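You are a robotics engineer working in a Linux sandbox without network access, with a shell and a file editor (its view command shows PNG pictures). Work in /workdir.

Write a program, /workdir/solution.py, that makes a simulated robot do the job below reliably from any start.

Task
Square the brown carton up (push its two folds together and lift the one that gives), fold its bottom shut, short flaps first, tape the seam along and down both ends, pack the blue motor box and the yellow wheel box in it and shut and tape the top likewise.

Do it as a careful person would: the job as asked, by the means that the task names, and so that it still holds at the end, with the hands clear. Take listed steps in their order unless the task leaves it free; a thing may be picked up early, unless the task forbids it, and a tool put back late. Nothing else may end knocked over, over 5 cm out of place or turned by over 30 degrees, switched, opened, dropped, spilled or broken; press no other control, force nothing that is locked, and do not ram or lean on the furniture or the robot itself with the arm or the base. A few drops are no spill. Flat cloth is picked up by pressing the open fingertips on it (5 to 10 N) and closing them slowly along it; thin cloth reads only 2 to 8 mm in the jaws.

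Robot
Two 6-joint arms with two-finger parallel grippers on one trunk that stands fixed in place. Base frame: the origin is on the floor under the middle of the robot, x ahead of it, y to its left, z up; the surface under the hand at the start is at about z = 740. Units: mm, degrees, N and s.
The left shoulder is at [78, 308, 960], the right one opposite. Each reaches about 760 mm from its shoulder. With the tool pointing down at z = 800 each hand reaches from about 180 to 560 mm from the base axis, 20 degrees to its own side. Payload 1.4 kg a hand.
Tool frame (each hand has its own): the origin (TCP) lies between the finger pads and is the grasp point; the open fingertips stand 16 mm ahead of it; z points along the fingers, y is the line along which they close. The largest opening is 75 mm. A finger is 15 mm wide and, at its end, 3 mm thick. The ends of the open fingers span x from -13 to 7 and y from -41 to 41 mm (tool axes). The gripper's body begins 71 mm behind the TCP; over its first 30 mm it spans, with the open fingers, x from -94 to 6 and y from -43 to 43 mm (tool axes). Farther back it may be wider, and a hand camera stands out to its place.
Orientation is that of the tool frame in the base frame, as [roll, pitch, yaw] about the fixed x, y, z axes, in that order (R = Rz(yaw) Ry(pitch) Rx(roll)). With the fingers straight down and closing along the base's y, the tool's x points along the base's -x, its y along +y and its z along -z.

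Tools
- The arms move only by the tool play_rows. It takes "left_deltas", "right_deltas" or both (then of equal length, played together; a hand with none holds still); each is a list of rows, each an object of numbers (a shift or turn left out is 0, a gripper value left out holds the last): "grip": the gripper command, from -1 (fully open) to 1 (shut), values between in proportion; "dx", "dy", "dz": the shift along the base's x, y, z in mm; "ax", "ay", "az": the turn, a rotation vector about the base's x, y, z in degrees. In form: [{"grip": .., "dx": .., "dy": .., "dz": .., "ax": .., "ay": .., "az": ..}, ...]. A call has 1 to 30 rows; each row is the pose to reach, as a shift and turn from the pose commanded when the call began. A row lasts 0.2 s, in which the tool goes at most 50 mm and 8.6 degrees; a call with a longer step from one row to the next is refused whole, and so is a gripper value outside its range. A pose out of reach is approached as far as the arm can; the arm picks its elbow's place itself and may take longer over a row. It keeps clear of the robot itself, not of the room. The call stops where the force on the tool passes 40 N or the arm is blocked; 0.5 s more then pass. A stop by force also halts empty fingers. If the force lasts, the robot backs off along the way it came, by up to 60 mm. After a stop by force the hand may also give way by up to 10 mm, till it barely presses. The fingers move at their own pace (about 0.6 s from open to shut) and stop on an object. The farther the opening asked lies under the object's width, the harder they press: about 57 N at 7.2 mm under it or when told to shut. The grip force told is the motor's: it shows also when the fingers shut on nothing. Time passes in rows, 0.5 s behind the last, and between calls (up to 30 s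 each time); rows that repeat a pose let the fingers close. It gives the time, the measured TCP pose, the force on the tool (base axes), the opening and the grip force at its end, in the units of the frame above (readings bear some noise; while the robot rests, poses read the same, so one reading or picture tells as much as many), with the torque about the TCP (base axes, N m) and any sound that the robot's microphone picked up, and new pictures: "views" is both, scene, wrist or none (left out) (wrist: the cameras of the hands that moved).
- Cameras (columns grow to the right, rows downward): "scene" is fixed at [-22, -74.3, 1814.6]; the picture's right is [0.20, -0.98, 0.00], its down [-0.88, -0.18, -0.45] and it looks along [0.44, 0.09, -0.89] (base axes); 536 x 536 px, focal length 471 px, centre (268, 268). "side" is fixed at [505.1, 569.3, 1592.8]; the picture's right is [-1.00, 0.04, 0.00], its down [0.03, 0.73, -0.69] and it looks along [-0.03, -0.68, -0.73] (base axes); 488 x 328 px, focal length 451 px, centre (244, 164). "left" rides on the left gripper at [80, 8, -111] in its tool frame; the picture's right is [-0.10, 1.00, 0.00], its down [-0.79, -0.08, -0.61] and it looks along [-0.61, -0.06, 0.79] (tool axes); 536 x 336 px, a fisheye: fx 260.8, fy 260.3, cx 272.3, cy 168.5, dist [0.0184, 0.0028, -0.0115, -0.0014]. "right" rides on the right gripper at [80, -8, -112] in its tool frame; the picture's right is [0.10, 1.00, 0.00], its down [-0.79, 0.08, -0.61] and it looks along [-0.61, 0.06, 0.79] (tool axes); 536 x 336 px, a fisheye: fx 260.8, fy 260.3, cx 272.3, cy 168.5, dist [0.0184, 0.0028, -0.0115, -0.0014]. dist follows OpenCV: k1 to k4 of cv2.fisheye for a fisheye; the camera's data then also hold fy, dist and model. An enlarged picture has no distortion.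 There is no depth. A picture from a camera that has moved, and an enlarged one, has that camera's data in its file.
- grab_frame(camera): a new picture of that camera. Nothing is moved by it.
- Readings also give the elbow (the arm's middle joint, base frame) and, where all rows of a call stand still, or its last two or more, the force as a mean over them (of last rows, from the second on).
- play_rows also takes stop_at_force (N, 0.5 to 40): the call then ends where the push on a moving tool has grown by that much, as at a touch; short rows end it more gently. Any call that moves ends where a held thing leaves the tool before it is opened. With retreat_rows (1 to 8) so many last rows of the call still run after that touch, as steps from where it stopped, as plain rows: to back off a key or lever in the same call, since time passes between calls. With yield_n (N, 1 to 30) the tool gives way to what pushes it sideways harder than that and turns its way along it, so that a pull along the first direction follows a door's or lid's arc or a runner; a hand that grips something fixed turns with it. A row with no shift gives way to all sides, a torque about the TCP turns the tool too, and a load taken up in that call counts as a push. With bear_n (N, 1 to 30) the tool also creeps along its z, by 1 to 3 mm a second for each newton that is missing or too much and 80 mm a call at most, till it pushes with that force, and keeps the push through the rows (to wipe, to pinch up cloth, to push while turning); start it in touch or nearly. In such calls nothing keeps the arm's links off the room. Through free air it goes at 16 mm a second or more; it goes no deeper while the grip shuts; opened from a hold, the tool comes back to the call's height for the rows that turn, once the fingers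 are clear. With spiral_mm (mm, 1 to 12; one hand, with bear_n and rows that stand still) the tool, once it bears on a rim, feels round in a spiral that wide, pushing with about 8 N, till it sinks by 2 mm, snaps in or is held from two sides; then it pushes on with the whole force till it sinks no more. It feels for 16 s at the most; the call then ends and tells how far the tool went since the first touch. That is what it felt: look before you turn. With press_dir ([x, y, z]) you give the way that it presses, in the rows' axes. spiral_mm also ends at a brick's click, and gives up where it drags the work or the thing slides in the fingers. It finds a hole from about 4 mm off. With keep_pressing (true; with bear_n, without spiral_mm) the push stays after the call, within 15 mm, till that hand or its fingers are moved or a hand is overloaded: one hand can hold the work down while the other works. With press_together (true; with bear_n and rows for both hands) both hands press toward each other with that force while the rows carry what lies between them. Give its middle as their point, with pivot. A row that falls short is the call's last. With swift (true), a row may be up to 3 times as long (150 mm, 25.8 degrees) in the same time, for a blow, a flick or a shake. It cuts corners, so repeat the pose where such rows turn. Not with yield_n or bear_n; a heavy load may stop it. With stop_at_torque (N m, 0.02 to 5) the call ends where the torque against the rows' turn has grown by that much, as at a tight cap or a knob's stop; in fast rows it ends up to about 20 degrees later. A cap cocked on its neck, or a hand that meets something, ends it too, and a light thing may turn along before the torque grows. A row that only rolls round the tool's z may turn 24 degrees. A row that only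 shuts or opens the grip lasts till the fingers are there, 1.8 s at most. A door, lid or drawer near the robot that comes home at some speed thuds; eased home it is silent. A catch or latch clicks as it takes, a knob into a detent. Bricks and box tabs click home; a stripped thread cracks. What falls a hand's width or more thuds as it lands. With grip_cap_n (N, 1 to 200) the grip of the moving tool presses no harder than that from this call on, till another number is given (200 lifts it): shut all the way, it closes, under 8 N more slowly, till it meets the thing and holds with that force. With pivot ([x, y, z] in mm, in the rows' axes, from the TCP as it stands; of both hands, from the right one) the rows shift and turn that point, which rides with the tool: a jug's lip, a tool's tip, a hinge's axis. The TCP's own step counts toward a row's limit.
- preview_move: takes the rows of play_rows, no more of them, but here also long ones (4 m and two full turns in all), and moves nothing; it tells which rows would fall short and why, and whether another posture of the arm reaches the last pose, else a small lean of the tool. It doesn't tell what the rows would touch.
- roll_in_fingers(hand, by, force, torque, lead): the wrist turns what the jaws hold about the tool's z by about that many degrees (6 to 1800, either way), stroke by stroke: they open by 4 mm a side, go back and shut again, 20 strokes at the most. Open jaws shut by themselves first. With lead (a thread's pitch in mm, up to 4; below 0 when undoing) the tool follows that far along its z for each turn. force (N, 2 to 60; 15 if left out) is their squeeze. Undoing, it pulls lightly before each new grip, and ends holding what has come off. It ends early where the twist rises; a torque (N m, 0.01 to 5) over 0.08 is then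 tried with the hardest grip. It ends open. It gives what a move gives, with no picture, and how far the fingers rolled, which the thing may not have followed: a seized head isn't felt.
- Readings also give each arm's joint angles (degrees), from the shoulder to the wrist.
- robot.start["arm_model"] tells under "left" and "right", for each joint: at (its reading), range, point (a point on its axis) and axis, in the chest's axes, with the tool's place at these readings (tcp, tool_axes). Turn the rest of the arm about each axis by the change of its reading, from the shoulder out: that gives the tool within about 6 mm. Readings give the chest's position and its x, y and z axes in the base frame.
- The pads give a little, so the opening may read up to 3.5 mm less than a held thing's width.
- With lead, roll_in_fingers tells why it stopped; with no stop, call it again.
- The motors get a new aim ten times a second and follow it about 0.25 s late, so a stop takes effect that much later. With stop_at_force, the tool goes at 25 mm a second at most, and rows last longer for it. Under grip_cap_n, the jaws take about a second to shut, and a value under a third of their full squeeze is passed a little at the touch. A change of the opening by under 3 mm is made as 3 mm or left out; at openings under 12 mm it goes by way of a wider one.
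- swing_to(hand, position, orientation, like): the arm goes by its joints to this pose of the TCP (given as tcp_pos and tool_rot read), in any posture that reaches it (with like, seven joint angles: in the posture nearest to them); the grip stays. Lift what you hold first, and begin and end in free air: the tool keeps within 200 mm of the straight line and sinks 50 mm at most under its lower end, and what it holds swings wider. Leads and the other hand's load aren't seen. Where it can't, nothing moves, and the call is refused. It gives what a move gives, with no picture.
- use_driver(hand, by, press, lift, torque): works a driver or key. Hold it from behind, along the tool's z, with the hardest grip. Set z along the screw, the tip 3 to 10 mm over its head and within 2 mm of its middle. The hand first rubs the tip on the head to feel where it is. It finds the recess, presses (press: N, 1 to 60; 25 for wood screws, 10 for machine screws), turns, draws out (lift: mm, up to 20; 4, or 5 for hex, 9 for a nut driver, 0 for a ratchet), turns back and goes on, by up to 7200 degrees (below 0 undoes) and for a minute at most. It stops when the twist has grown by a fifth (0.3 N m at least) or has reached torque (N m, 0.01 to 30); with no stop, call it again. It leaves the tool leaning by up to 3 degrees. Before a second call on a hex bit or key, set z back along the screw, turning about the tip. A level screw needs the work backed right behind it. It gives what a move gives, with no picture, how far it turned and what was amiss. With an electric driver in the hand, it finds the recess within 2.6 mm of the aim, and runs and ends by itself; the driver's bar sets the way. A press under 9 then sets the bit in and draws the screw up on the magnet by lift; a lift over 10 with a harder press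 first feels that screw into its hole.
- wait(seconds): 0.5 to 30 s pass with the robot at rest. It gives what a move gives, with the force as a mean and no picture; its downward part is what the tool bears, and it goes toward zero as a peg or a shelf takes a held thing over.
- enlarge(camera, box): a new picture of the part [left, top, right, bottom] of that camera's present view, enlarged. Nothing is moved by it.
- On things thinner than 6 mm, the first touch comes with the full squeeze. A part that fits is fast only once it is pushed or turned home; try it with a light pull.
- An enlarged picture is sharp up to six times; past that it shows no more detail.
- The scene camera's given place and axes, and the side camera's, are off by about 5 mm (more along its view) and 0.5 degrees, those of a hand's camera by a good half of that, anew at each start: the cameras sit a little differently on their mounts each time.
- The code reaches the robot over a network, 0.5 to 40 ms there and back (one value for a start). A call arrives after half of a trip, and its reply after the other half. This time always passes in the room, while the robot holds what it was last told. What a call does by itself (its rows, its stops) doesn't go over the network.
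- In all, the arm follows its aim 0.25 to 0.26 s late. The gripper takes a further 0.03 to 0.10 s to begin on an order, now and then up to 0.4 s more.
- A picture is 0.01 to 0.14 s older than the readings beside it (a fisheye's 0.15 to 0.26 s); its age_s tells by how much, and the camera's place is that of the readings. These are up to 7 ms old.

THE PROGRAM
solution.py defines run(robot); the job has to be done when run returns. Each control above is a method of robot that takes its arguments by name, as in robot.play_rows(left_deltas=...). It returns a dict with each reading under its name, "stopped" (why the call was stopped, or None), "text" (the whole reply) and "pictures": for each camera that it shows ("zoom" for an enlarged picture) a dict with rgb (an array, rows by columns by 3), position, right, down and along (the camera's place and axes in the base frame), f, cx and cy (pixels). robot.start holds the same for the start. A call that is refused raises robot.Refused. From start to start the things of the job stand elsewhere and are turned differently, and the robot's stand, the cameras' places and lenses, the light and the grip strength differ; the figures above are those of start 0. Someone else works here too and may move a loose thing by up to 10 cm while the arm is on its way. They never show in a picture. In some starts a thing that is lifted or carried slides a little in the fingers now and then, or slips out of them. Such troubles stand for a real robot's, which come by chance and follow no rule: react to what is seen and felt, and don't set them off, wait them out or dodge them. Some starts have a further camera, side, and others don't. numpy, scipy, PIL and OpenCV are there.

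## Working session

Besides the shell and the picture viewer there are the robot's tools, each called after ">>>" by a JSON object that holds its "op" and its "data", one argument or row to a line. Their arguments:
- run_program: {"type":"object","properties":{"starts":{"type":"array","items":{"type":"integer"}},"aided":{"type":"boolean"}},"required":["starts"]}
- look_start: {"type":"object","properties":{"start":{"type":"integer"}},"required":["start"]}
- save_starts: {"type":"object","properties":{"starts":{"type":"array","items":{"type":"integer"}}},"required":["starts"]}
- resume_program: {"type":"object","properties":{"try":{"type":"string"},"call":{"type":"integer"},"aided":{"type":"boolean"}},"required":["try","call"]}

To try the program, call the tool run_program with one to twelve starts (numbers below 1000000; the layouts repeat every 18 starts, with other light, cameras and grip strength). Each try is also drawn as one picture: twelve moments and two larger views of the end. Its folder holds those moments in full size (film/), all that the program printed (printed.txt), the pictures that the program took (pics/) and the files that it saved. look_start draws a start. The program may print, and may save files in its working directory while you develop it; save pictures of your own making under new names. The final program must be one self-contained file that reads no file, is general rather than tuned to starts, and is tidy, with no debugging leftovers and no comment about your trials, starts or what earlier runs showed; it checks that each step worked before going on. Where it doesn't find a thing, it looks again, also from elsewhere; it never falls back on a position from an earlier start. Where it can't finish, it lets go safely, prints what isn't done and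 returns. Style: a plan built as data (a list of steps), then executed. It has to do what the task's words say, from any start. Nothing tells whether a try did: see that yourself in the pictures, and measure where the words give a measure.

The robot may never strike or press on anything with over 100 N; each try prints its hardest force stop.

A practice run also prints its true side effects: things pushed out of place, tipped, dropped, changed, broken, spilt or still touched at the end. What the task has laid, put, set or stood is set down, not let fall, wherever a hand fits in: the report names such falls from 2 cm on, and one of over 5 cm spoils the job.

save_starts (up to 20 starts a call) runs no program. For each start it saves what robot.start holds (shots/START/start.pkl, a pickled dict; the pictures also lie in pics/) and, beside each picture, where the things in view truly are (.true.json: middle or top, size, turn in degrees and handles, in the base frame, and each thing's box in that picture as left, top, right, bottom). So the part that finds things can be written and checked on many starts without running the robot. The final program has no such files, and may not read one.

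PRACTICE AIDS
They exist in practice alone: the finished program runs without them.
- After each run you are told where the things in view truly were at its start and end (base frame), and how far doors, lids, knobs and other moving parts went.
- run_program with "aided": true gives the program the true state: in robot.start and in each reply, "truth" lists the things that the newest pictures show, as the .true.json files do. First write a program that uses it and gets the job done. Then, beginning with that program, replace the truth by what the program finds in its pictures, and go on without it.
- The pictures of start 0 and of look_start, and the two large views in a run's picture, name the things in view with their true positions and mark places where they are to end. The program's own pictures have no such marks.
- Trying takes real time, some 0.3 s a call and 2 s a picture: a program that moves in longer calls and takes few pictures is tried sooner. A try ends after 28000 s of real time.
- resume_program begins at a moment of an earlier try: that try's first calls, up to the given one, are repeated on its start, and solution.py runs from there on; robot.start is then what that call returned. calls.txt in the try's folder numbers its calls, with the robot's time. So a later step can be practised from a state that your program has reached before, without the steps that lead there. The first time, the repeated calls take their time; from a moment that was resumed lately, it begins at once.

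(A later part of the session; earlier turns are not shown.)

```bash
cd /workdir && wc -l src/*.py && cat src/70_job.py
```

```text
   120 src/10_geometry.py
   117 src/20_arm.py
   128 src/30_plan.py
    87 src/40_hands.py
   280 src/50_things.py
   266 src/55_sight.py
   123 src/56_calibration.py
    35 src/58_eyes.py
   345 src/60_strokes.py
   166 src/65_places.py
   696 src/70_job.py
  2363 total
# ---------------------------------------------------------------------------------------------- job

REST = {'left': vec(-6, -4, 106, 78, 90, -6), 'right': vec(-38, 0, 104, 76, 90, -38)}


# What a hand holds: the thing, balls that cover it, the way to set it down again, the way out from there,
# and the jaws' opening for that.
Load = namedtuple('Load', 'thing balls down out opening')


class Body:
    """Knows where the things are, and moves the arms among them."""

    def __init__(self, robot):
        self.hands = Hands(robot)
        self.eyes = Eyes(self.hands)
        self.bench = self.carton = self.gun = None
        self.boxes = {}
        self.loads = {}
        self.rest = dict(REST)
        self.unsure = []
        self.leeway = 3

    def room(self, *without):
        things = [self.bench, self.gun, *self.boxes.values()]
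        without += tuple(load.thing for load in self.loads.values())
        return TRUNK + self.unsure + [solid for thing in things for solid in (thing.bulk() if thing else ())
                                      if not any(thing is other for other in without)]

    def around(self, hand):
        """All that a hand has to keep clear of on its way."""
        other = OTHER[hand]
        return self.room() + (self.carton.bulk() if self.carton else []) \
            + arm_solids(other, self.hands.q(other), self.hands.width(other))

    def travel(self, goals, least=0):
        """Brings the hands through free air to their joint angles, one after the other."""
        hands = self.hands
        goals = {hand: q for hand, q in goals.items() if np.abs(q - hands.q(hand)).max() > 0.3}
        room = self.room() + (self.carton.bulk() if self.carton else [])
        options = []
        for order in (list(goals), list(goals)[::-1]):
            q = {hand: hands.q(hand) for hand in SIDE}
            legs = []
            for hand in order:
                other = arm_solids(OTHER[hand], q[OTHER[hand]], hands.width(OTHER[hand]))
                load = self.loads[hand].balls if hand in self.loads else ()
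                legs.append((hand, *route(hand, q[hand], goals[hand], room + other, hands.width(hand), load)))
                q[hand] = goals[hand]
            options.append((min((clear for _, _, clear in legs), default=99), legs))
            if options[-1][0] > 12 or len(goals) < 2:
                break
        clear, legs = max(options, key=lambda option: option[0])
        if clear < 8: self.log('route', round(clear))  #dev
        if clear < least - self.leeway:
            raise Trouble('no free way for the arm')
        for hand, path, _ in legs:
            hands.follow({hand: path[2::2]}, pace=35)

    def withdraw(self, hands=SIDE):
        self.travel({hand: self.rest[hand] for hand in hands}, least=-60)

    def start(self, strokes, width=None):
        """Sets the jaws and goes to the first station of the strokes."""
        self.log('margins', {hand[0]: (round(s.margin), round(s.cost)) for hand, s in strokes.items()})  #dev
        if tightest(strokes) < -self.leeway:
            raise Trouble('the hands cannot reach there')
        if width is not None:
            self.hands.jaws(strokes, width)
        self.travel({hand: stroke.q[0] for hand, stroke in strokes.items()})

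    def play(self, strokes, first, last=None, pace=10, rest=0):
        self.hands.follow({hand: stroke.q[first:last] for hand, stroke in strokes.items()}, pace, rest)

    def set_down(self, hand):
        load = self.loads[hand]
        self.travel({hand: load.down[0]}, least=-60)
        self.hands.follow({hand: load.down[1:]}, 8, rest=1)
        self.hands.jaws([hand], load.opening)
        del self.loads[hand]
        self.hands.follow({hand: load.out}, 15)

    def recover(self):
        """After trouble: backs the hands off, sets down what they hold, and looks where the carton is now."""
        hands = self.hands
        if self.bench is None:
            return
        hands.relax(SIDE)
        for hand in SIDE:
            if hands.width(hand) < 8:
                self.loads.pop(hand, None)
            elif hand not in self.loads:
                hands.jaws([hand], min(hands.width(hand) + 10, WIDEST))
            links = chain(hand, hands.q(hand))
            if links.tcp[2] < 980:
                back = moved(hand, hands.q(hand), -25 * links.R[:, 2])
                hands.follow({hand: [back, moved(hand, back, 50 * UP)]})
        for hand in sorted(SIDE, key=lambda hand: hand in self.loads):
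            if hand in self.loads:
                self.set_down(hand)
            self.withdraw([hand])
        if self.gun:
            self.inspect()

    def look(self, *names):
        self.hands.wait(0.5)
        return self.eyes.look(*names)

    def peep(self, hand, points, facing=UP):
        """A picture of some points, taken by a hand from a posture that suits."""
        self.travel({hand: viewpoint(hand, self.rest[hand], self.around(hand), points, facing)})
        return self.look(hand)

    def find(self, name, thing, pictures):
        """Finds a thing anywhere on the table: in the given pictures, or else in new ones, patch by patch."""
        turns = range(-80, 81, 16) if thing.paint == 'card' else range(0, 360 if thing.paint == 'red' else 180, 20)
        patches = [block(self.bench.at(along), self.bench.yaw, 260, 450, 0) for along in (-470, 470, -240, 240, 0)]
        for attempt in range(9):
            match = seek(pictures, self.bench, thing._replace(yaw=self.bench.yaw), turns)
            self.said('seek ' + name, match)  #dev
            if match.good:
                return match.thing._replace(yaw=wrap(match.thing.yaw, 360))
            if match.likely and attempt % 2 == 0:
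                points = np.vstack(match.thing.parts())
            elif patches:
                points = outline([patches.pop(0)])
            else:
                break
            hand = min(SIDE, key=lambda hand: radius(hand, points.mean(0)) + 1000 * (hand in self.loads))
            pictures = pictures + self.peep(hand, points)
            self.withdraw([hand])
        raise Trouble(f'the {name} is nowhere to be seen')

    def spot(self, name, thing, hand):
        """Looks from a hand for a small thing near its last place, and all over the table if it is not there."""
        turns = range(-40, 41, 20) if thing.paint == 'red' else range(-90, 90, 30)
        match = locate(self.look(hand), thing, turns=turns, bench=self.bench)
        self.said(name, match)  #dev
        return match.thing if match.good else self.find(name, thing, self.look('scene', *SIDE))

    def inspect(self, *others):
        """Looks at the carton from three sides. It is taken to be as last known, or as one of the others."""
        self.withdraw()
        self.pictures = self.look('scene', *SIDE)
        match = choose(self.pictures, [self.carton, *others])
        self.said('carton', match)  #dev
        if not match.good:
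            raise Trouble('the carton does not look as it should')
        self.carton = match.thing
        return self.carton

    def approach(self, plan, width):
        """Goes to the start of the strokes that plan gives, and makes sure that the carton is still there."""
        for _ in range(4):
            known = self.carton
            strokes = plan()
            self.start(strokes, width)
            self.said('still', locate(self.look('scene', *SIDE), known), quiet=True)  #dev
            if same_place(locate(self.look('scene', *SIDE), known).thing, known):
                return strokes
            if same_place(self.inspect(), known):
                self.start(strokes, width)
                return strokes
        raise Trouble('the carton does not stay where it is')


class Job(Body):
    # ---- getting ready

    def find_table(self):
        """Raises the arms, one after the other, till the scene camera sees the leaflet on the table."""
        hands = self.hands
        for hand in ('right', 'left'):
            q = hands.q(hand)
            raised = vec(q[0], -15, 95, 78, 90, q[5])
            aside = vec(-38, -15, 95, 78, 90, -38) if hand == 'right' else raised
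            hands.follow({hand: [*np.linspace(q, raised, 4)[1:], *np.linspace(raised, aside, 5)[1:]]}, 35, rest=2)
            scene, left, right = self.look('scene', *SIDE)
            board, likeness = find_board(scene)
            if likeness > 0.2:
                self.bench = find_bench([(scene, 1), (left, 0.5), (right, 0.5)], board)
                self.unsure = [block(self.bench.at(), self.bench.yaw, 1300, 700, 130)]
                return
        raise Trouble('the table with the leaflet is nowhere to be seen')

    def calibrate(self):
        """Shows the leaflet to both hands from many sides, and works out the errors of joints and cameras."""
        hands, eyes = self.hands, self.eyes
        for count in (9, 10, 11):
            self.withdraw(['left'])
            self.travel({'right': vec(-38, -15, 95, 78, 90, -38)}, least=-60)
            shots = [eyes.shoot('scene')]
            scene = eyes.develop(*shots[0])
            board = find_board(scene)[0]
            self.bench = self.bench._replace(board=board)
            zoom = eyes.zoom(scene, board.spot(vec(-215, 215, -215, 215), vec(-5, -5, 310, 310)))
            master = Print(zoom, board, (np.abs(Print.RIGHT) < 205) & (np.abs(Print.HEIGHT - 150) < 145))
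            sightings = []
            for hand in SIDE:
                for q in varied_views(hand, hands.q(hand), self.around(hand), board, count):
                    with contextlib.suppress(Trouble):
                        self.travel({hand: q}, least=18)
                        hands.wait(1)
                        shots.append(eyes.shoot(hand))
                        pixels = master.follow(Print(eyes.develop(*shots[-1]), board))
                        if pixels:
                            sightings.append(Sighting(hand, shots[-1][2][hand][0], shots[-1][1], *pixels))
                self.withdraw([hand])
            self.log('sightings', [sum(s.hand == hand for s in sightings) for hand in SIDE])  #dev
            if min(sum(sighting.hand == hand for sighting in sightings) for hand in SIDE) >= 6:
                found = adjust(board, zoom.camera, sightings)
                self.log('miss %.2f' % found.miss, *(np.round(v, 1).tolist() for v in (found.scene, *found.offsets.values())))  #dev
                if found.miss < 0.9:
                    OFFSETS.update(found.offsets)
                    eyes.askew, eyes.seats = found.scene, found.seats
                    self.pictures = [eyes.develop(*shot) for shot in shots]
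                    return
        raise Trouble("the hands' pictures of the leaflet do not agree")

    def survey(self):
        """Finds the things, and settles where the work is to be done."""
        board = find_board(self.pictures[0])[0]
        self.bench = find_bench([(picture, 0.2 if k else 1) for k, picture in enumerate(self.pictures)], board)
        self.withdraw()
        pictures = self.look('scene', *SIDE) + self.pictures[1:]
        self.carton = self.find('carton', Sleeve(0 * UP, 0, 2), pictures)
        self.boxes = {name: self.find(name, box, pictures) for name, box in BOXES.items()}
        self.gun, self.gun_home = self.find('tape gun', Gun(0 * UP, 0), pictures), None
        self.unsure = []
        room = TRUNK + self.bench.bulk()
        self.work, self.tape_yaw, self.hold = work_place(room, self.bench)
        standing = squarely(self.work, 'bottom').bulk()
        busy = [block(self.work + UP * TABLE, yaw, 520, 400, 700) for yaw in (45, 135)]
        self.rest = {hand: viewpoint(hand, REST[hand], room + busy, corners(standing[0]), stay=0.06) for hand in SIDE}
        self.choose_packer(room)
        staying = [box for name, box in self.boxes.items() if self.packable(name)]
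        self.opening = opening_place(self.room(*self.boxes.values()), self.bench, self.work, self.carton, staying)
        self.log('W', self.work[:2], round(self.tape_yaw), self.hold[0], 'O', self.opening.centre[:2], round(self.opening.yaw), self.packer, self.upright.centre[:2])  #dev

    def choose_packer(self, room):
        """Takes the hand that has the boxes nearer, if there is room on the table for them on its side."""
        spots = free_spots(room + self.gun.bulk(), self.bench)

        def cost(hand):
            needed = work_patches(self.work, squarely(packing_place(room, self.bench, self.work, hand), 'top'))
            return np.sort(waiting_cost(room, self.bench, needed, hand, spots))[25] \
                + 0.03 * sum(radius(hand, box.centre) for box in self.boxes.values())

        self.log('packer', [round(cost(hand)) for hand in SIDE])  #dev
        self.packer = min(SIDE, key=cost)
        self.upright = squarely(packing_place(room, self.bench, self.work, self.packer), 'top')
        self.packings = {name: packing_grips(room, self.upright, self.packer, box, k == 0)
                         for k, (name, box) in enumerate(self.boxes.items())}

    def needed(self):
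        """The patches of table that the work still takes."""
        patches = work_patches(self.work, self.upright)
        if isinstance(self.carton, Sleeve):
            parked = gun_place(self.room(self.gun, *self.boxes.values()), self.bench, self.work, self.gun, self.hold)
            patches += [elbow_room(self.opening)] + [solid for pose in between(self.carton, self.opening)
                                                     + between(self.gun, parked) for solid in pose.bulk()]
        return patches

    def packable(self, name):
        box = self.boxes[name]
        return best_packing(self.room(box), box, self.packings[name]) is not None

    def clear_boxes(self):
        """Moves the boxes, nearest first, till each is out of the way and can be packed from where it is."""
        needed = self.needed()
        for name in sorted(self.boxes, key=lambda name: radius(self.packer, self.boxes[name].centre)):
            for moves in range(5):
                if self.packable(name) and not in_the_way(self.boxes[name], needed):
                    break
                if moves == 4:
                    raise Trouble(f'found no good place for the {name}')
                self.hop(name, needed)

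    def hop(self, name, needed):
        def plan(box):
            return best_hop(self.room(box), self.bench, self.carton, box, needed, self.packer, self.packings[name])

        _, grip, goal = self.take_box(name, plan)
        self.log('hop', name, tuple(grip), goal.centre[:2], round(goal.yaw))  #dev
        lay = grasp_stroke(self.room(), goal, grip).q
        self.loads[grip.hand] = self.loads[grip.hand]._replace(down=lay[:1:-1], out=lay[1::-1])
< truncated lines 300-398 >
...fold at a height over the table, and pushes and lifts it against the left hand.
        Gives the right hand's stroke as it fits the fold, or None if it missed that."""
        hands, along = self.hands, self.carton.along
        anvil, lift = strokes['left'], strokes['right']
        self.st('table')  #dev
        wanted = hands.place('right', PAD_EDGE)[2] + height
        trim = 0 * UP
        for _ in range(16):
            hands.follow({'right': moved('right', lift.q[3], trim)}, 6, rest=2)
            tip = hands.place('right', PAD_EDGE)
            if -dot(hands.lag('right'), along) > 10:
                break
            trim = trim + 5 * along + 0.8 * (wanted - tip[2]) * UP
        else:
            return None
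        self.log('h %.1f after %d' % (tip[2] - wanted + height, _))  #dev
        lift = lift._replace(q=moved('right', lift.q, along * dot(tip - lift.at[4], along) + UP * (wanted - TABLE - 11)))
        hands.follow({'left': anvil.q[3:7], 'right': lift.q[4:8]}, 6, rest=2)
        self.log('span', round(dot(hands.place('left', anvil.point) - hands.place('right', PAD_EDGE), along), 1)); self.st('push'); self.peek(force=True)  #dev
        return lift

    def carry_over(self, anvil, lift):
        """The right hand takes the raised fold round its arc, yields where it presses too hard on the wall,
        and holds it there till the creases have set."""
        hands, along = self.hands, self.carton.along
        angles = [angle for angle, _, _ in RAISING if angle >= self.carton.angle]
        arc = lift.q[-3 - len(angles):-3]
        hands.follow({'left': anvil.q[7], 'right': arc[0]}, 8)
        relief = 0.0
        for angle, q in zip(angles[1:], arc[1:]):
            hands.follow({'right': moved('right', q, relief * UP)}, 8, rest=1)
            relief += max(dot(hands.lag('right'), mix(-along, UP, angle)) - 4, 0)
            if angle == 102:
                hands.follow({'left': anvil.q[8:]})
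        self.st('over relief %.0f' % relief); self.peek()  #dev
        hands.wait(10)
        hands.follow({'right': moved('right', lift.q[-3:], relief * UP)}, 12)
        self.carton = self.carton._replace(angle=92)

    def swing(self, plan, goal, skews=()):
        """Pinches the carton between two finger tips and lifts it, so that it swings round."""
        strokes = self.approach(lambda: plan(self.room(), self.carton, goal), 0)
        self.play(strokes, 1, 4, pace=6, rest=2)
        self.st('pinched')  #dev
        self.play(strokes, 4, 7, pace=7, rest=4)
        self.st('hanging'); self.peek(force=True)  #dev
        self.play(strokes, 7, -2, pace=6, rest=2)
        self.play(strokes, -2)
        before, self.carton = self.carton, goal
        if self.inspect(before, *(goal._replace(skew=skew) for skew in skews))[2] != goal.end:
            raise Trouble('the carton did not swing round')

    def stand_up(self):
        if isinstance(self.carton, Sleeve):
            goal = squarely(self.work, 'bottom')
            if tightest(stand_strokes(self.room(), self.carton, goal)) < 1:
                self.bring(self.opening, 35, 3)
            self.swing(stand_strokes, goal, (-18, -9, 9, 18))

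    def turn_over(self):
        if self.carton.end == 'bottom':
            self.bring(squarely(self.work, 'bottom'), 30)
            self.swing(flip_strokes, self.upright)

    def bring(self, pose, within, degrees=5):
        """Shifts the opened carton to within some distance of a pose, and turns it to that."""
        for moves in range(8):
            here = self.carton
            goal = here._replace(centre=pose.centre, yaw=pose.yaw)
            if same_place(here, goal, within + 2 * moves, degrees + moves / 2):
                return
            ways = [(couple_strokes, here._replace(yaw=goal.yaw)), (carry_strokes, goal)]
            if size(here.centre - goal.centre) >= within + 2 * moves:
                ways = [(carry_strokes, goal._replace(yaw=square_yaw(goal.centre))), (shove_strokes, shoved(here, goal)[1]),
                        (couple_strokes, here._replace(yaw=square_yaw(here.centre)))]
            plan, goal = next((way for way in ways if not same_place(here, way[1])
                               and tightest(way[0](self.room(), here, way[1])) > 0), ways[0])
            self.log(plan.__name__)  #dev
            self.play(self.approach(lambda: plan(self.room(), self.carton, goal), 0), 1, pace=7)
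            self.carton = goal
            self.inspect()
        raise Trouble('the carton does not come to its place')

    # ---- flaps and tape

    def fold_short(self):
        self.bring(squarely(self.work, self.carton.end), 18)
        strokes = self.approach(lambda: short_strokes(self.room(), self.carton), 40)
        self.play(strokes, 1, len(SHORT_FOLD), pace=8)
        self.st('short'); self.peek()  #dev
        self.hands.wait(10)
        self.play(strokes, len(SHORT_FOLD), pace=15)
        self.carton = self.carton._replace(short=80, skew=0)
        self.check_flaps('short', 55 if self.carton.end == 'top' else 75)

    def check_flaps(self, kind, least):
        self.inspect()
        angles = flap_angles(views_of(self.pictures, self.carton, 60), self.carton, kind)
        self.log(kind, angles.tolist())  #dev
        if angles[:, 1].min() < least:
            self.carton = self.carton._replace(**{kind: angles.mean()})
            raise Trouble(f'the {kind} flaps do not stay down')

    def fold_long(self):
        self.bring(self.carton._replace(centre=self.work, yaw=self.tape_yaw), 22)
        folded = len(LONG_FOLD)
        if self.carton.end == 'bottom':
            strokes = self.approach(lambda: {hand: long_stroke(self.room(), self.carton, hand) for hand in SIDE}, 0)
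            self.play(strokes, 1, folded - 1, pace=8)
        else:
            self.hands.jaws(['left'], 50)
            self.hands.jaws(['right'], 0)
            strokes = self.approach(lambda: {'left': hold_stroke(self.room(), self.carton),
                                             'right': long_stroke(self.room(), self.carton, 'right', 80)}, None)
            hold = strokes['left'].q
            self.hands.follow({'left': hold[1:4]}, 8)
            self.hands.follow({'left': hold[4:], 'right': strokes['right'].q[1:folded]}, 6)
            self.st('right long'); self.peek()  #dev
            self.hands.follow({'left': hold[2::-1]}, 15)
            strokes['left'] = long_stroke(self.room(), self.carton, 'left', 60)
            self.start({'left': strokes['left']}, 0)
            self.play({'left': strokes['left']}, 1, folded - 1, pace=6)
        self.st('long'); self.peek()  #dev
        self.hands.wait(10)
        self.play(strokes, folded, pace=15)
        self.carton = self.carton._replace(short=90, long=53)
        self.check_flaps('long', 40)

    def look_at_gun(self, plan, width):
        """Goes to the start of the stroke that plan gives for the gun, and plans it anew for what the hand sees."""
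        for _ in range(3):
            self.start({'right': plan()}, width)
            before, self.gun = self.gun, self.spot('tape gun', self.gun, 'right')
            if same_place(self.gun, before, 25, 10):
                self.gun_home = self.gun_home or self.gun
                return {'right': plan()}
        raise Trouble('the tape gun does not stay where it is')

    def drag_gun(self, goal):
        """Drags the gun to a place by the boss of its roll, in stages if the wrist cannot turn so far."""
        def stage():
            return next((pose for pose in between(self.gun, goal)[:0:-1]
                         if drag_stroke(self.room(self.gun), self.gun, pose).margin > 0), goal)

        for _ in range(4):
            drag = self.look_at_gun(lambda: drag_stroke(self.room(self.gun), self.gun, stage()), 50)
            reached = stage()
            self.play(drag, 0, 3, pace=8, rest=1)
            self.grip_gun('boss', BOSS_WIDTH)
            self.st('boss', ['right'])  #dev
            self.play(drag, 3, -1, pace=8, rest=1)
            self.hands.jaws(['right'], 50)
            self.play(drag, -1, pace=15)
            self.gun = self.spot('tape gun', reached, 'right')
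            if same_place(self.gun, goal, 25, 12):
                return
        raise Trouble('the tape gun does not come along')

    def grip_gun(self, part, width):
        self.hands.jaws(['right'], 0, grip_cap_n=200)
        if abs(self.hands.width('right') - width) > 6:
            raise Trouble(f"the tape gun's {part} is not between the fingers")

    def take_gun(self):
        if gun_stroke(self.room(self.gun), self.gun, self.hold).margin < 8:
            self.drag_gun(gun_place(self.room(self.gun), self.bench, self.work, self.gun, self.hold))
        free = self.look_at_gun(lambda: gun_stroke(self.room(self.gun), self.gun, self.hold), 45)['right'].q
        held = gun_stroke(self.room(self.gun), self.gun, self.hold, True).q
        self.hands.follow({'right': free}, rest=1)
        self.grip_gun('handle', GUN_WIDTH)
        self.loads['right'] = Load(self.gun, self.hold.load, [*held, free[2]], free[1::-1], 45)
        self.eyes.look('right')  #dev
        self.hands.follow({'right': held[1::-1]}, 12)
        self.st('gun', ['right']); self.look('right')  #dev
        self.check_hold('right', 'tape gun', 12)

    def tape(self):
        """The left hand holds the long flaps down while the right one draws the gun over the seam."""
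        hands = self.hands
        self.take_gun()
        shut = self.carton._replace(long=90)
        straddle, beside = ({'left': stroke} for stroke in steady_strokes(self.room(), shut))
        self.start(straddle, WIDEST)
        self.play(straddle, 1, 4, pace=8)
        self.carton = shut
        self.st('steady'); self.peek()  #dev
        tape = {'right': tape_stroke(self.room(), shut, self.hold)}
        self.start(tape)
        self.play(tape, 1, 4, pace=6, rest=2)
        self.st('far wall'); self.eyes.look('right'); self.peek()  #dev
        self.play(tape, 4, len(TAPE_FAR), pace=6)
        self.st('lid'); self.peek()  #dev
        self.play(straddle, 4)
        hands.jaws(['left'], 0)
        self.play(beside, 0, 3)
        self.st('beside'); self.peek()  #dev
        self.play(tape, len(TAPE_FAR), -len(TAPE_CUT), pace=6)
        self.st('near wall'); self.peek()  #dev
        for k in range(-len(TAPE_CUT), -1): hands.heard = ''; self.play(tape, k, k + 1, pace=6); self.st('cut', ['right'])  #dev
        self.play(tape, -1, pace=6)  #dev
        if False:  #dev
            self.play(tape, -len(TAPE_CUT), pace=6)
        self.st('cut'); self.peek(); hands.heard = ''  #dev
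        self.play(beside, 3)
        self.withdraw(['left'])
        self.eyes.look('right')  #dev
        self.set_down('right')
        self.gun = self.spot('tape gun', self.gun, 'right')
        self.check_flaps('long', 80)
        self.check_tape()

    def check_tape(self):
        """Looks for the tape along the seam and, from either side, down the end walls."""
        carton, pictures = self.carton, list(self.pictures)
        spots = [carton.lid + s * carton.along for s in range(-105, 106, 30)]
        for hand, end in SIDE.items():
            edge = carton.lid + end * (HALF_LONG + CARD) * carton.along
            spots += [edge - drop * UP for drop in (20, 32)]
            pictures += self.peep(hand, outline([block(edge - 30 * UP, carton.yaw, 1, 100, 0)]), end * carton.along)
            self.withdraw([hand])
        self.log('tape', self.r.n, np.round(tape_contrast(pictures, carton, np.array(spots)) * 100))  #dev
        if tape_contrast(pictures, carton, np.array(spots)).min() < 0.1:
            raise Trouble('the tape does not lie all along the seam and down both ends')

    def pack(self, name):
        if not self.holds(self.boxes[name]):
            self.put_in(name)
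        del self.boxes[name]
        self.inspect()

    def holds(self, box):
        return distance(box.at(0, 0, 20), self.carton.bulk()) < -15

    def put_in(self, name):
        first = len(self.boxes) == len(BOXES)
        self.bring(self.upright, 18)

        def plan(box):
            room = self.room(box)
            return best_packing(room + self.carton.bulk(), box, packing_grips(room, self.carton, self.packer, box, first))

        width = self.boxes[name].lengths[1]
        _, grip, _, stroke = self.take_box(name, plan)
        self.log('pack', name, tuple(grip))  #dev
        pack = {grip.hand: stroke}
        self.start(pack)
        self.check_hold(grip.hand, name, 35)
        self.play(pack, 1, 6)
        self.st('down', [grip.hand])  #dev
        self.hands.jaws([grip.hand], width + 10)
        del self.loads[grip.hand]
        if first:
            self.play(pack, 6, 7)
            self.hands.jaws([grip.hand], 0)
        self.play(pack, 6 + first)
        inside = BOXES[name]._replace(centre=self.carton.at(14, 55 if first else -14, 8 - TABLE), yaw=self.carton.yaw)
        match = locate(self.look(grip.hand), inside)
        self.said('in ' + name, match)  #dev
        if not (match.likely and self.holds(match.thing)):
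            raise Trouble(f'the {name} is not to be seen in the carton')

    def return_gun(self):
        self.drag_gun(self.gun_home)
        self.withdraw()

    def perform(self, title, step, *details):
        """Does a step of the plan and tells whether it is done. After trouble it tries again, and then
        takes more of the margin that the strokes are planned with."""
        troubles = (Trouble, self.hands.robot.Refused)
        for self.leeway in LEEWAYS:
            try:
                step(self, *details)
                return True
            except troubles as trouble:
                print(f'Could not {title}: {trouble}.')
                self.troubled(trouble)  #dev
            with contextlib.suppress(*troubles):
                self.recover()
        return False


LEEWAYS = 3, 6, 10, 14
PLAN = [
    ('find the table', Job.find_table),
    ('calibrate the arms and cameras', Job.calibrate),
    ('find the things', Job.survey),
    ('clear the work place', Job.clear_boxes),
    ('bring the flat carton within reach', Job.slide),
    ('square the carton up', Job.square_up),
    ('stand it with its bottom up', Job.stand_up),
    ('fold the short bottom flaps', Job.fold_short),
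    ('fold the long bottom flaps', Job.fold_long),
    ('tape the bottom', Job.tape),
    ('turn the carton over', Job.turn_over),
    ('pack the blue motor box', Job.pack, 'blue motor box'),
    ('pack the yellow wheel box', Job.pack, 'yellow wheel box'),
    ('fold the short top flaps', Job.fold_short),
    ('fold the long top flaps', Job.fold_long),
    ('tape the top', Job.tape),
    ('put the tape gun back', Job.return_gun),
]


def run(robot):
    job = Job(robot)
    for k, step in enumerate(PLAN):
        if not job.perform(*step):
            print('Not done: ' + '; '.join(title for title, *_ in PLAN[k:]) + '.')
            return
    print('The carton is packed, shut and taped.')
```

```bash
cd /workdir && sed -n 298,400p src/70_job.py
```

```text
                continue
            grip = chosen[1]
            self.withdraw([OTHER[grip.hand]])
            self.start({grip.hand: grasp_stroke(self.room(box), box, grip)}, WIDEST)
            self.boxes[name] = seen = self.spot(name, box, grip.hand)
            if same_place(seen, box, 25, 12):
                break
        else:
            raise Trouble(f'the {name} cannot be grasped')
        grasp = {grip.hand: grasp_stroke(self.room(seen), seen, grip)}
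        self.play(grasp, 0, 3, rest=1)
        self.hands.jaws([grip.hand], 0, grip_cap_n=25)
        if abs(self.hands.width(grip.hand) - seen.lengths[1]) > 12:
            raise Trouble(f'the {name} is not between the fingers')
        q = grasp[grip.hand].q
        self.loads[grip.hand] = Load(seen, grip.load(seen), q[:1:-1], q[1::-1], WIDEST)
        self.play(grasp, 3)
        self.st('lifted', [grip.hand])  #dev
        self.check_hold(grip.hand, name, 35)
        return chosen

    def check_hold(self, hand, name, least):
        if self.hands.width(hand) < least:
            raise Trouble(f'the {name} slipped out of the fingers')

    def nudge(self, name):
        """Turns a box that lies too far and too much across for the jaws."""
        def plan(hand):
            return nudge_stroke(self.room(self.boxes[name]), self.boxes[name], hand)

        hand = min(SIDE, key=lambda hand: plan(hand)[0].cost)
        self.withdraw([OTHER[hand]])
        self.start({hand: plan(hand)[0]}, 0)
        self.boxes[name] = self.spot(name, self.boxes[name], hand)
        stroke, turned = plan(hand)
        self.log('nudge', name, hand, turned.centre[:2], round(turned.yaw))  #dev
        self.start({hand: stroke})
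        self.play({hand: stroke}, 1, pace=6)
        self.boxes[name] = self.spot(name, turned, hand)

    # ---- from the flat carton to a standing one

    def slide(self):
        """Slides the flat carton to where both hands reach its folds."""
        hands = self.hands
        for _ in range(5):
            flat = self.inspect()
            if same_place(flat, self.opening, 22, 4):
                return
            strokes = self.approach(lambda: slide_strokes(self.room(), self.carton, self.opening), 0)
            self.play(strokes, 1, 2)
            last = len(next(iter(strokes.values())).q) - 2
            trims = {hand: 0 * UP for hand in strokes}
            for k in [2, *range(2, last + 1), last, last]:
                hands.follow({hand: moved(hand, s.q[k], trims[hand]) for hand, s in strokes.items()}, 8, rest=2)
                for hand, s in strokes.items():
                    behind = (s.at[k] - hands.place(hand, s.point)) * FLAT
                    trims[hand] = trims[hand] + 0.7 * behind + 0.7 * (hands.lag(hand)[2] - 4.5) * UP
                self.st('slide', strokes)  #dev
            hands.relax(strokes)
            self.play(strokes, -1)
            self.carton = self.opening
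        raise Trouble('the flat carton does not slide')

    def square_up(self):
        """Pushes the two folds together, lifts the right one and carries it over till the carton stays square."""
        hands = self.hands
        for height, force in ((9.7, 22), (8.5, 23), (11, 23), (7.5, 24), (12.5, 24)):
            if self.carton.angle < 5:
                self.slide()
            hands.jaws(['left'], 0)
            hands.jaws(['right'], WIDEST)
            strokes = self.approach(lambda: {'left': anvil_stroke(self.room(), self.carton, force),
                                             'right': raise_stroke(self.room(), self.carton, force)}, None)
            self.play(strokes, 1, 3, pace=6, rest=2)
            lift = strokes['right'] if self.carton.angle > 5 else self.break_open(strokes, height)
            if lift:
                self.carry_over(strokes['left'], lift)
            else:
                hands.relax(SIDE)
                self.play(strokes, 0, 1)
            angles = [angle for angle in (92, 2, 15, 30, 45, 60, 76, 104) if angle != self.carton.angle]
            if abs(self.inspect(*(self.carton._replace(angle=angle) for angle in angles)).angle - 90) < 15:
                return
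        raise Trouble('the carton does not stay square')

    def break_open(self, strokes, height):
        """Feels for the right fold at a height over the table, and pushes and lifts it against the left hand.
        Gives the right hand's stroke as it fits the fold, or None if it missed that."""
        hands, along = self.hands, self.carton.along
        anvil, lift = strokes['left'], strokes['right']
        self.st('table')  #dev
        wanted = hands.place('right', PAD_EDGE)[2] + height
        trim = 0 * UP
        for _ in range(16):
            hands.follow({'right': moved('right', lift.q[3], trim)}, 6, rest=2)
            tip = hands.place('right', PAD_EDGE)
            if -dot(hands.lag('right'), along) > 10:
                break
            trim = trim + 5 * along + 0.8 * (wanted - tip[2]) * UP
        else:
            return None
        self.log('h %.1f after %d' % (tip[2] - wanted + height, _))  #dev
```

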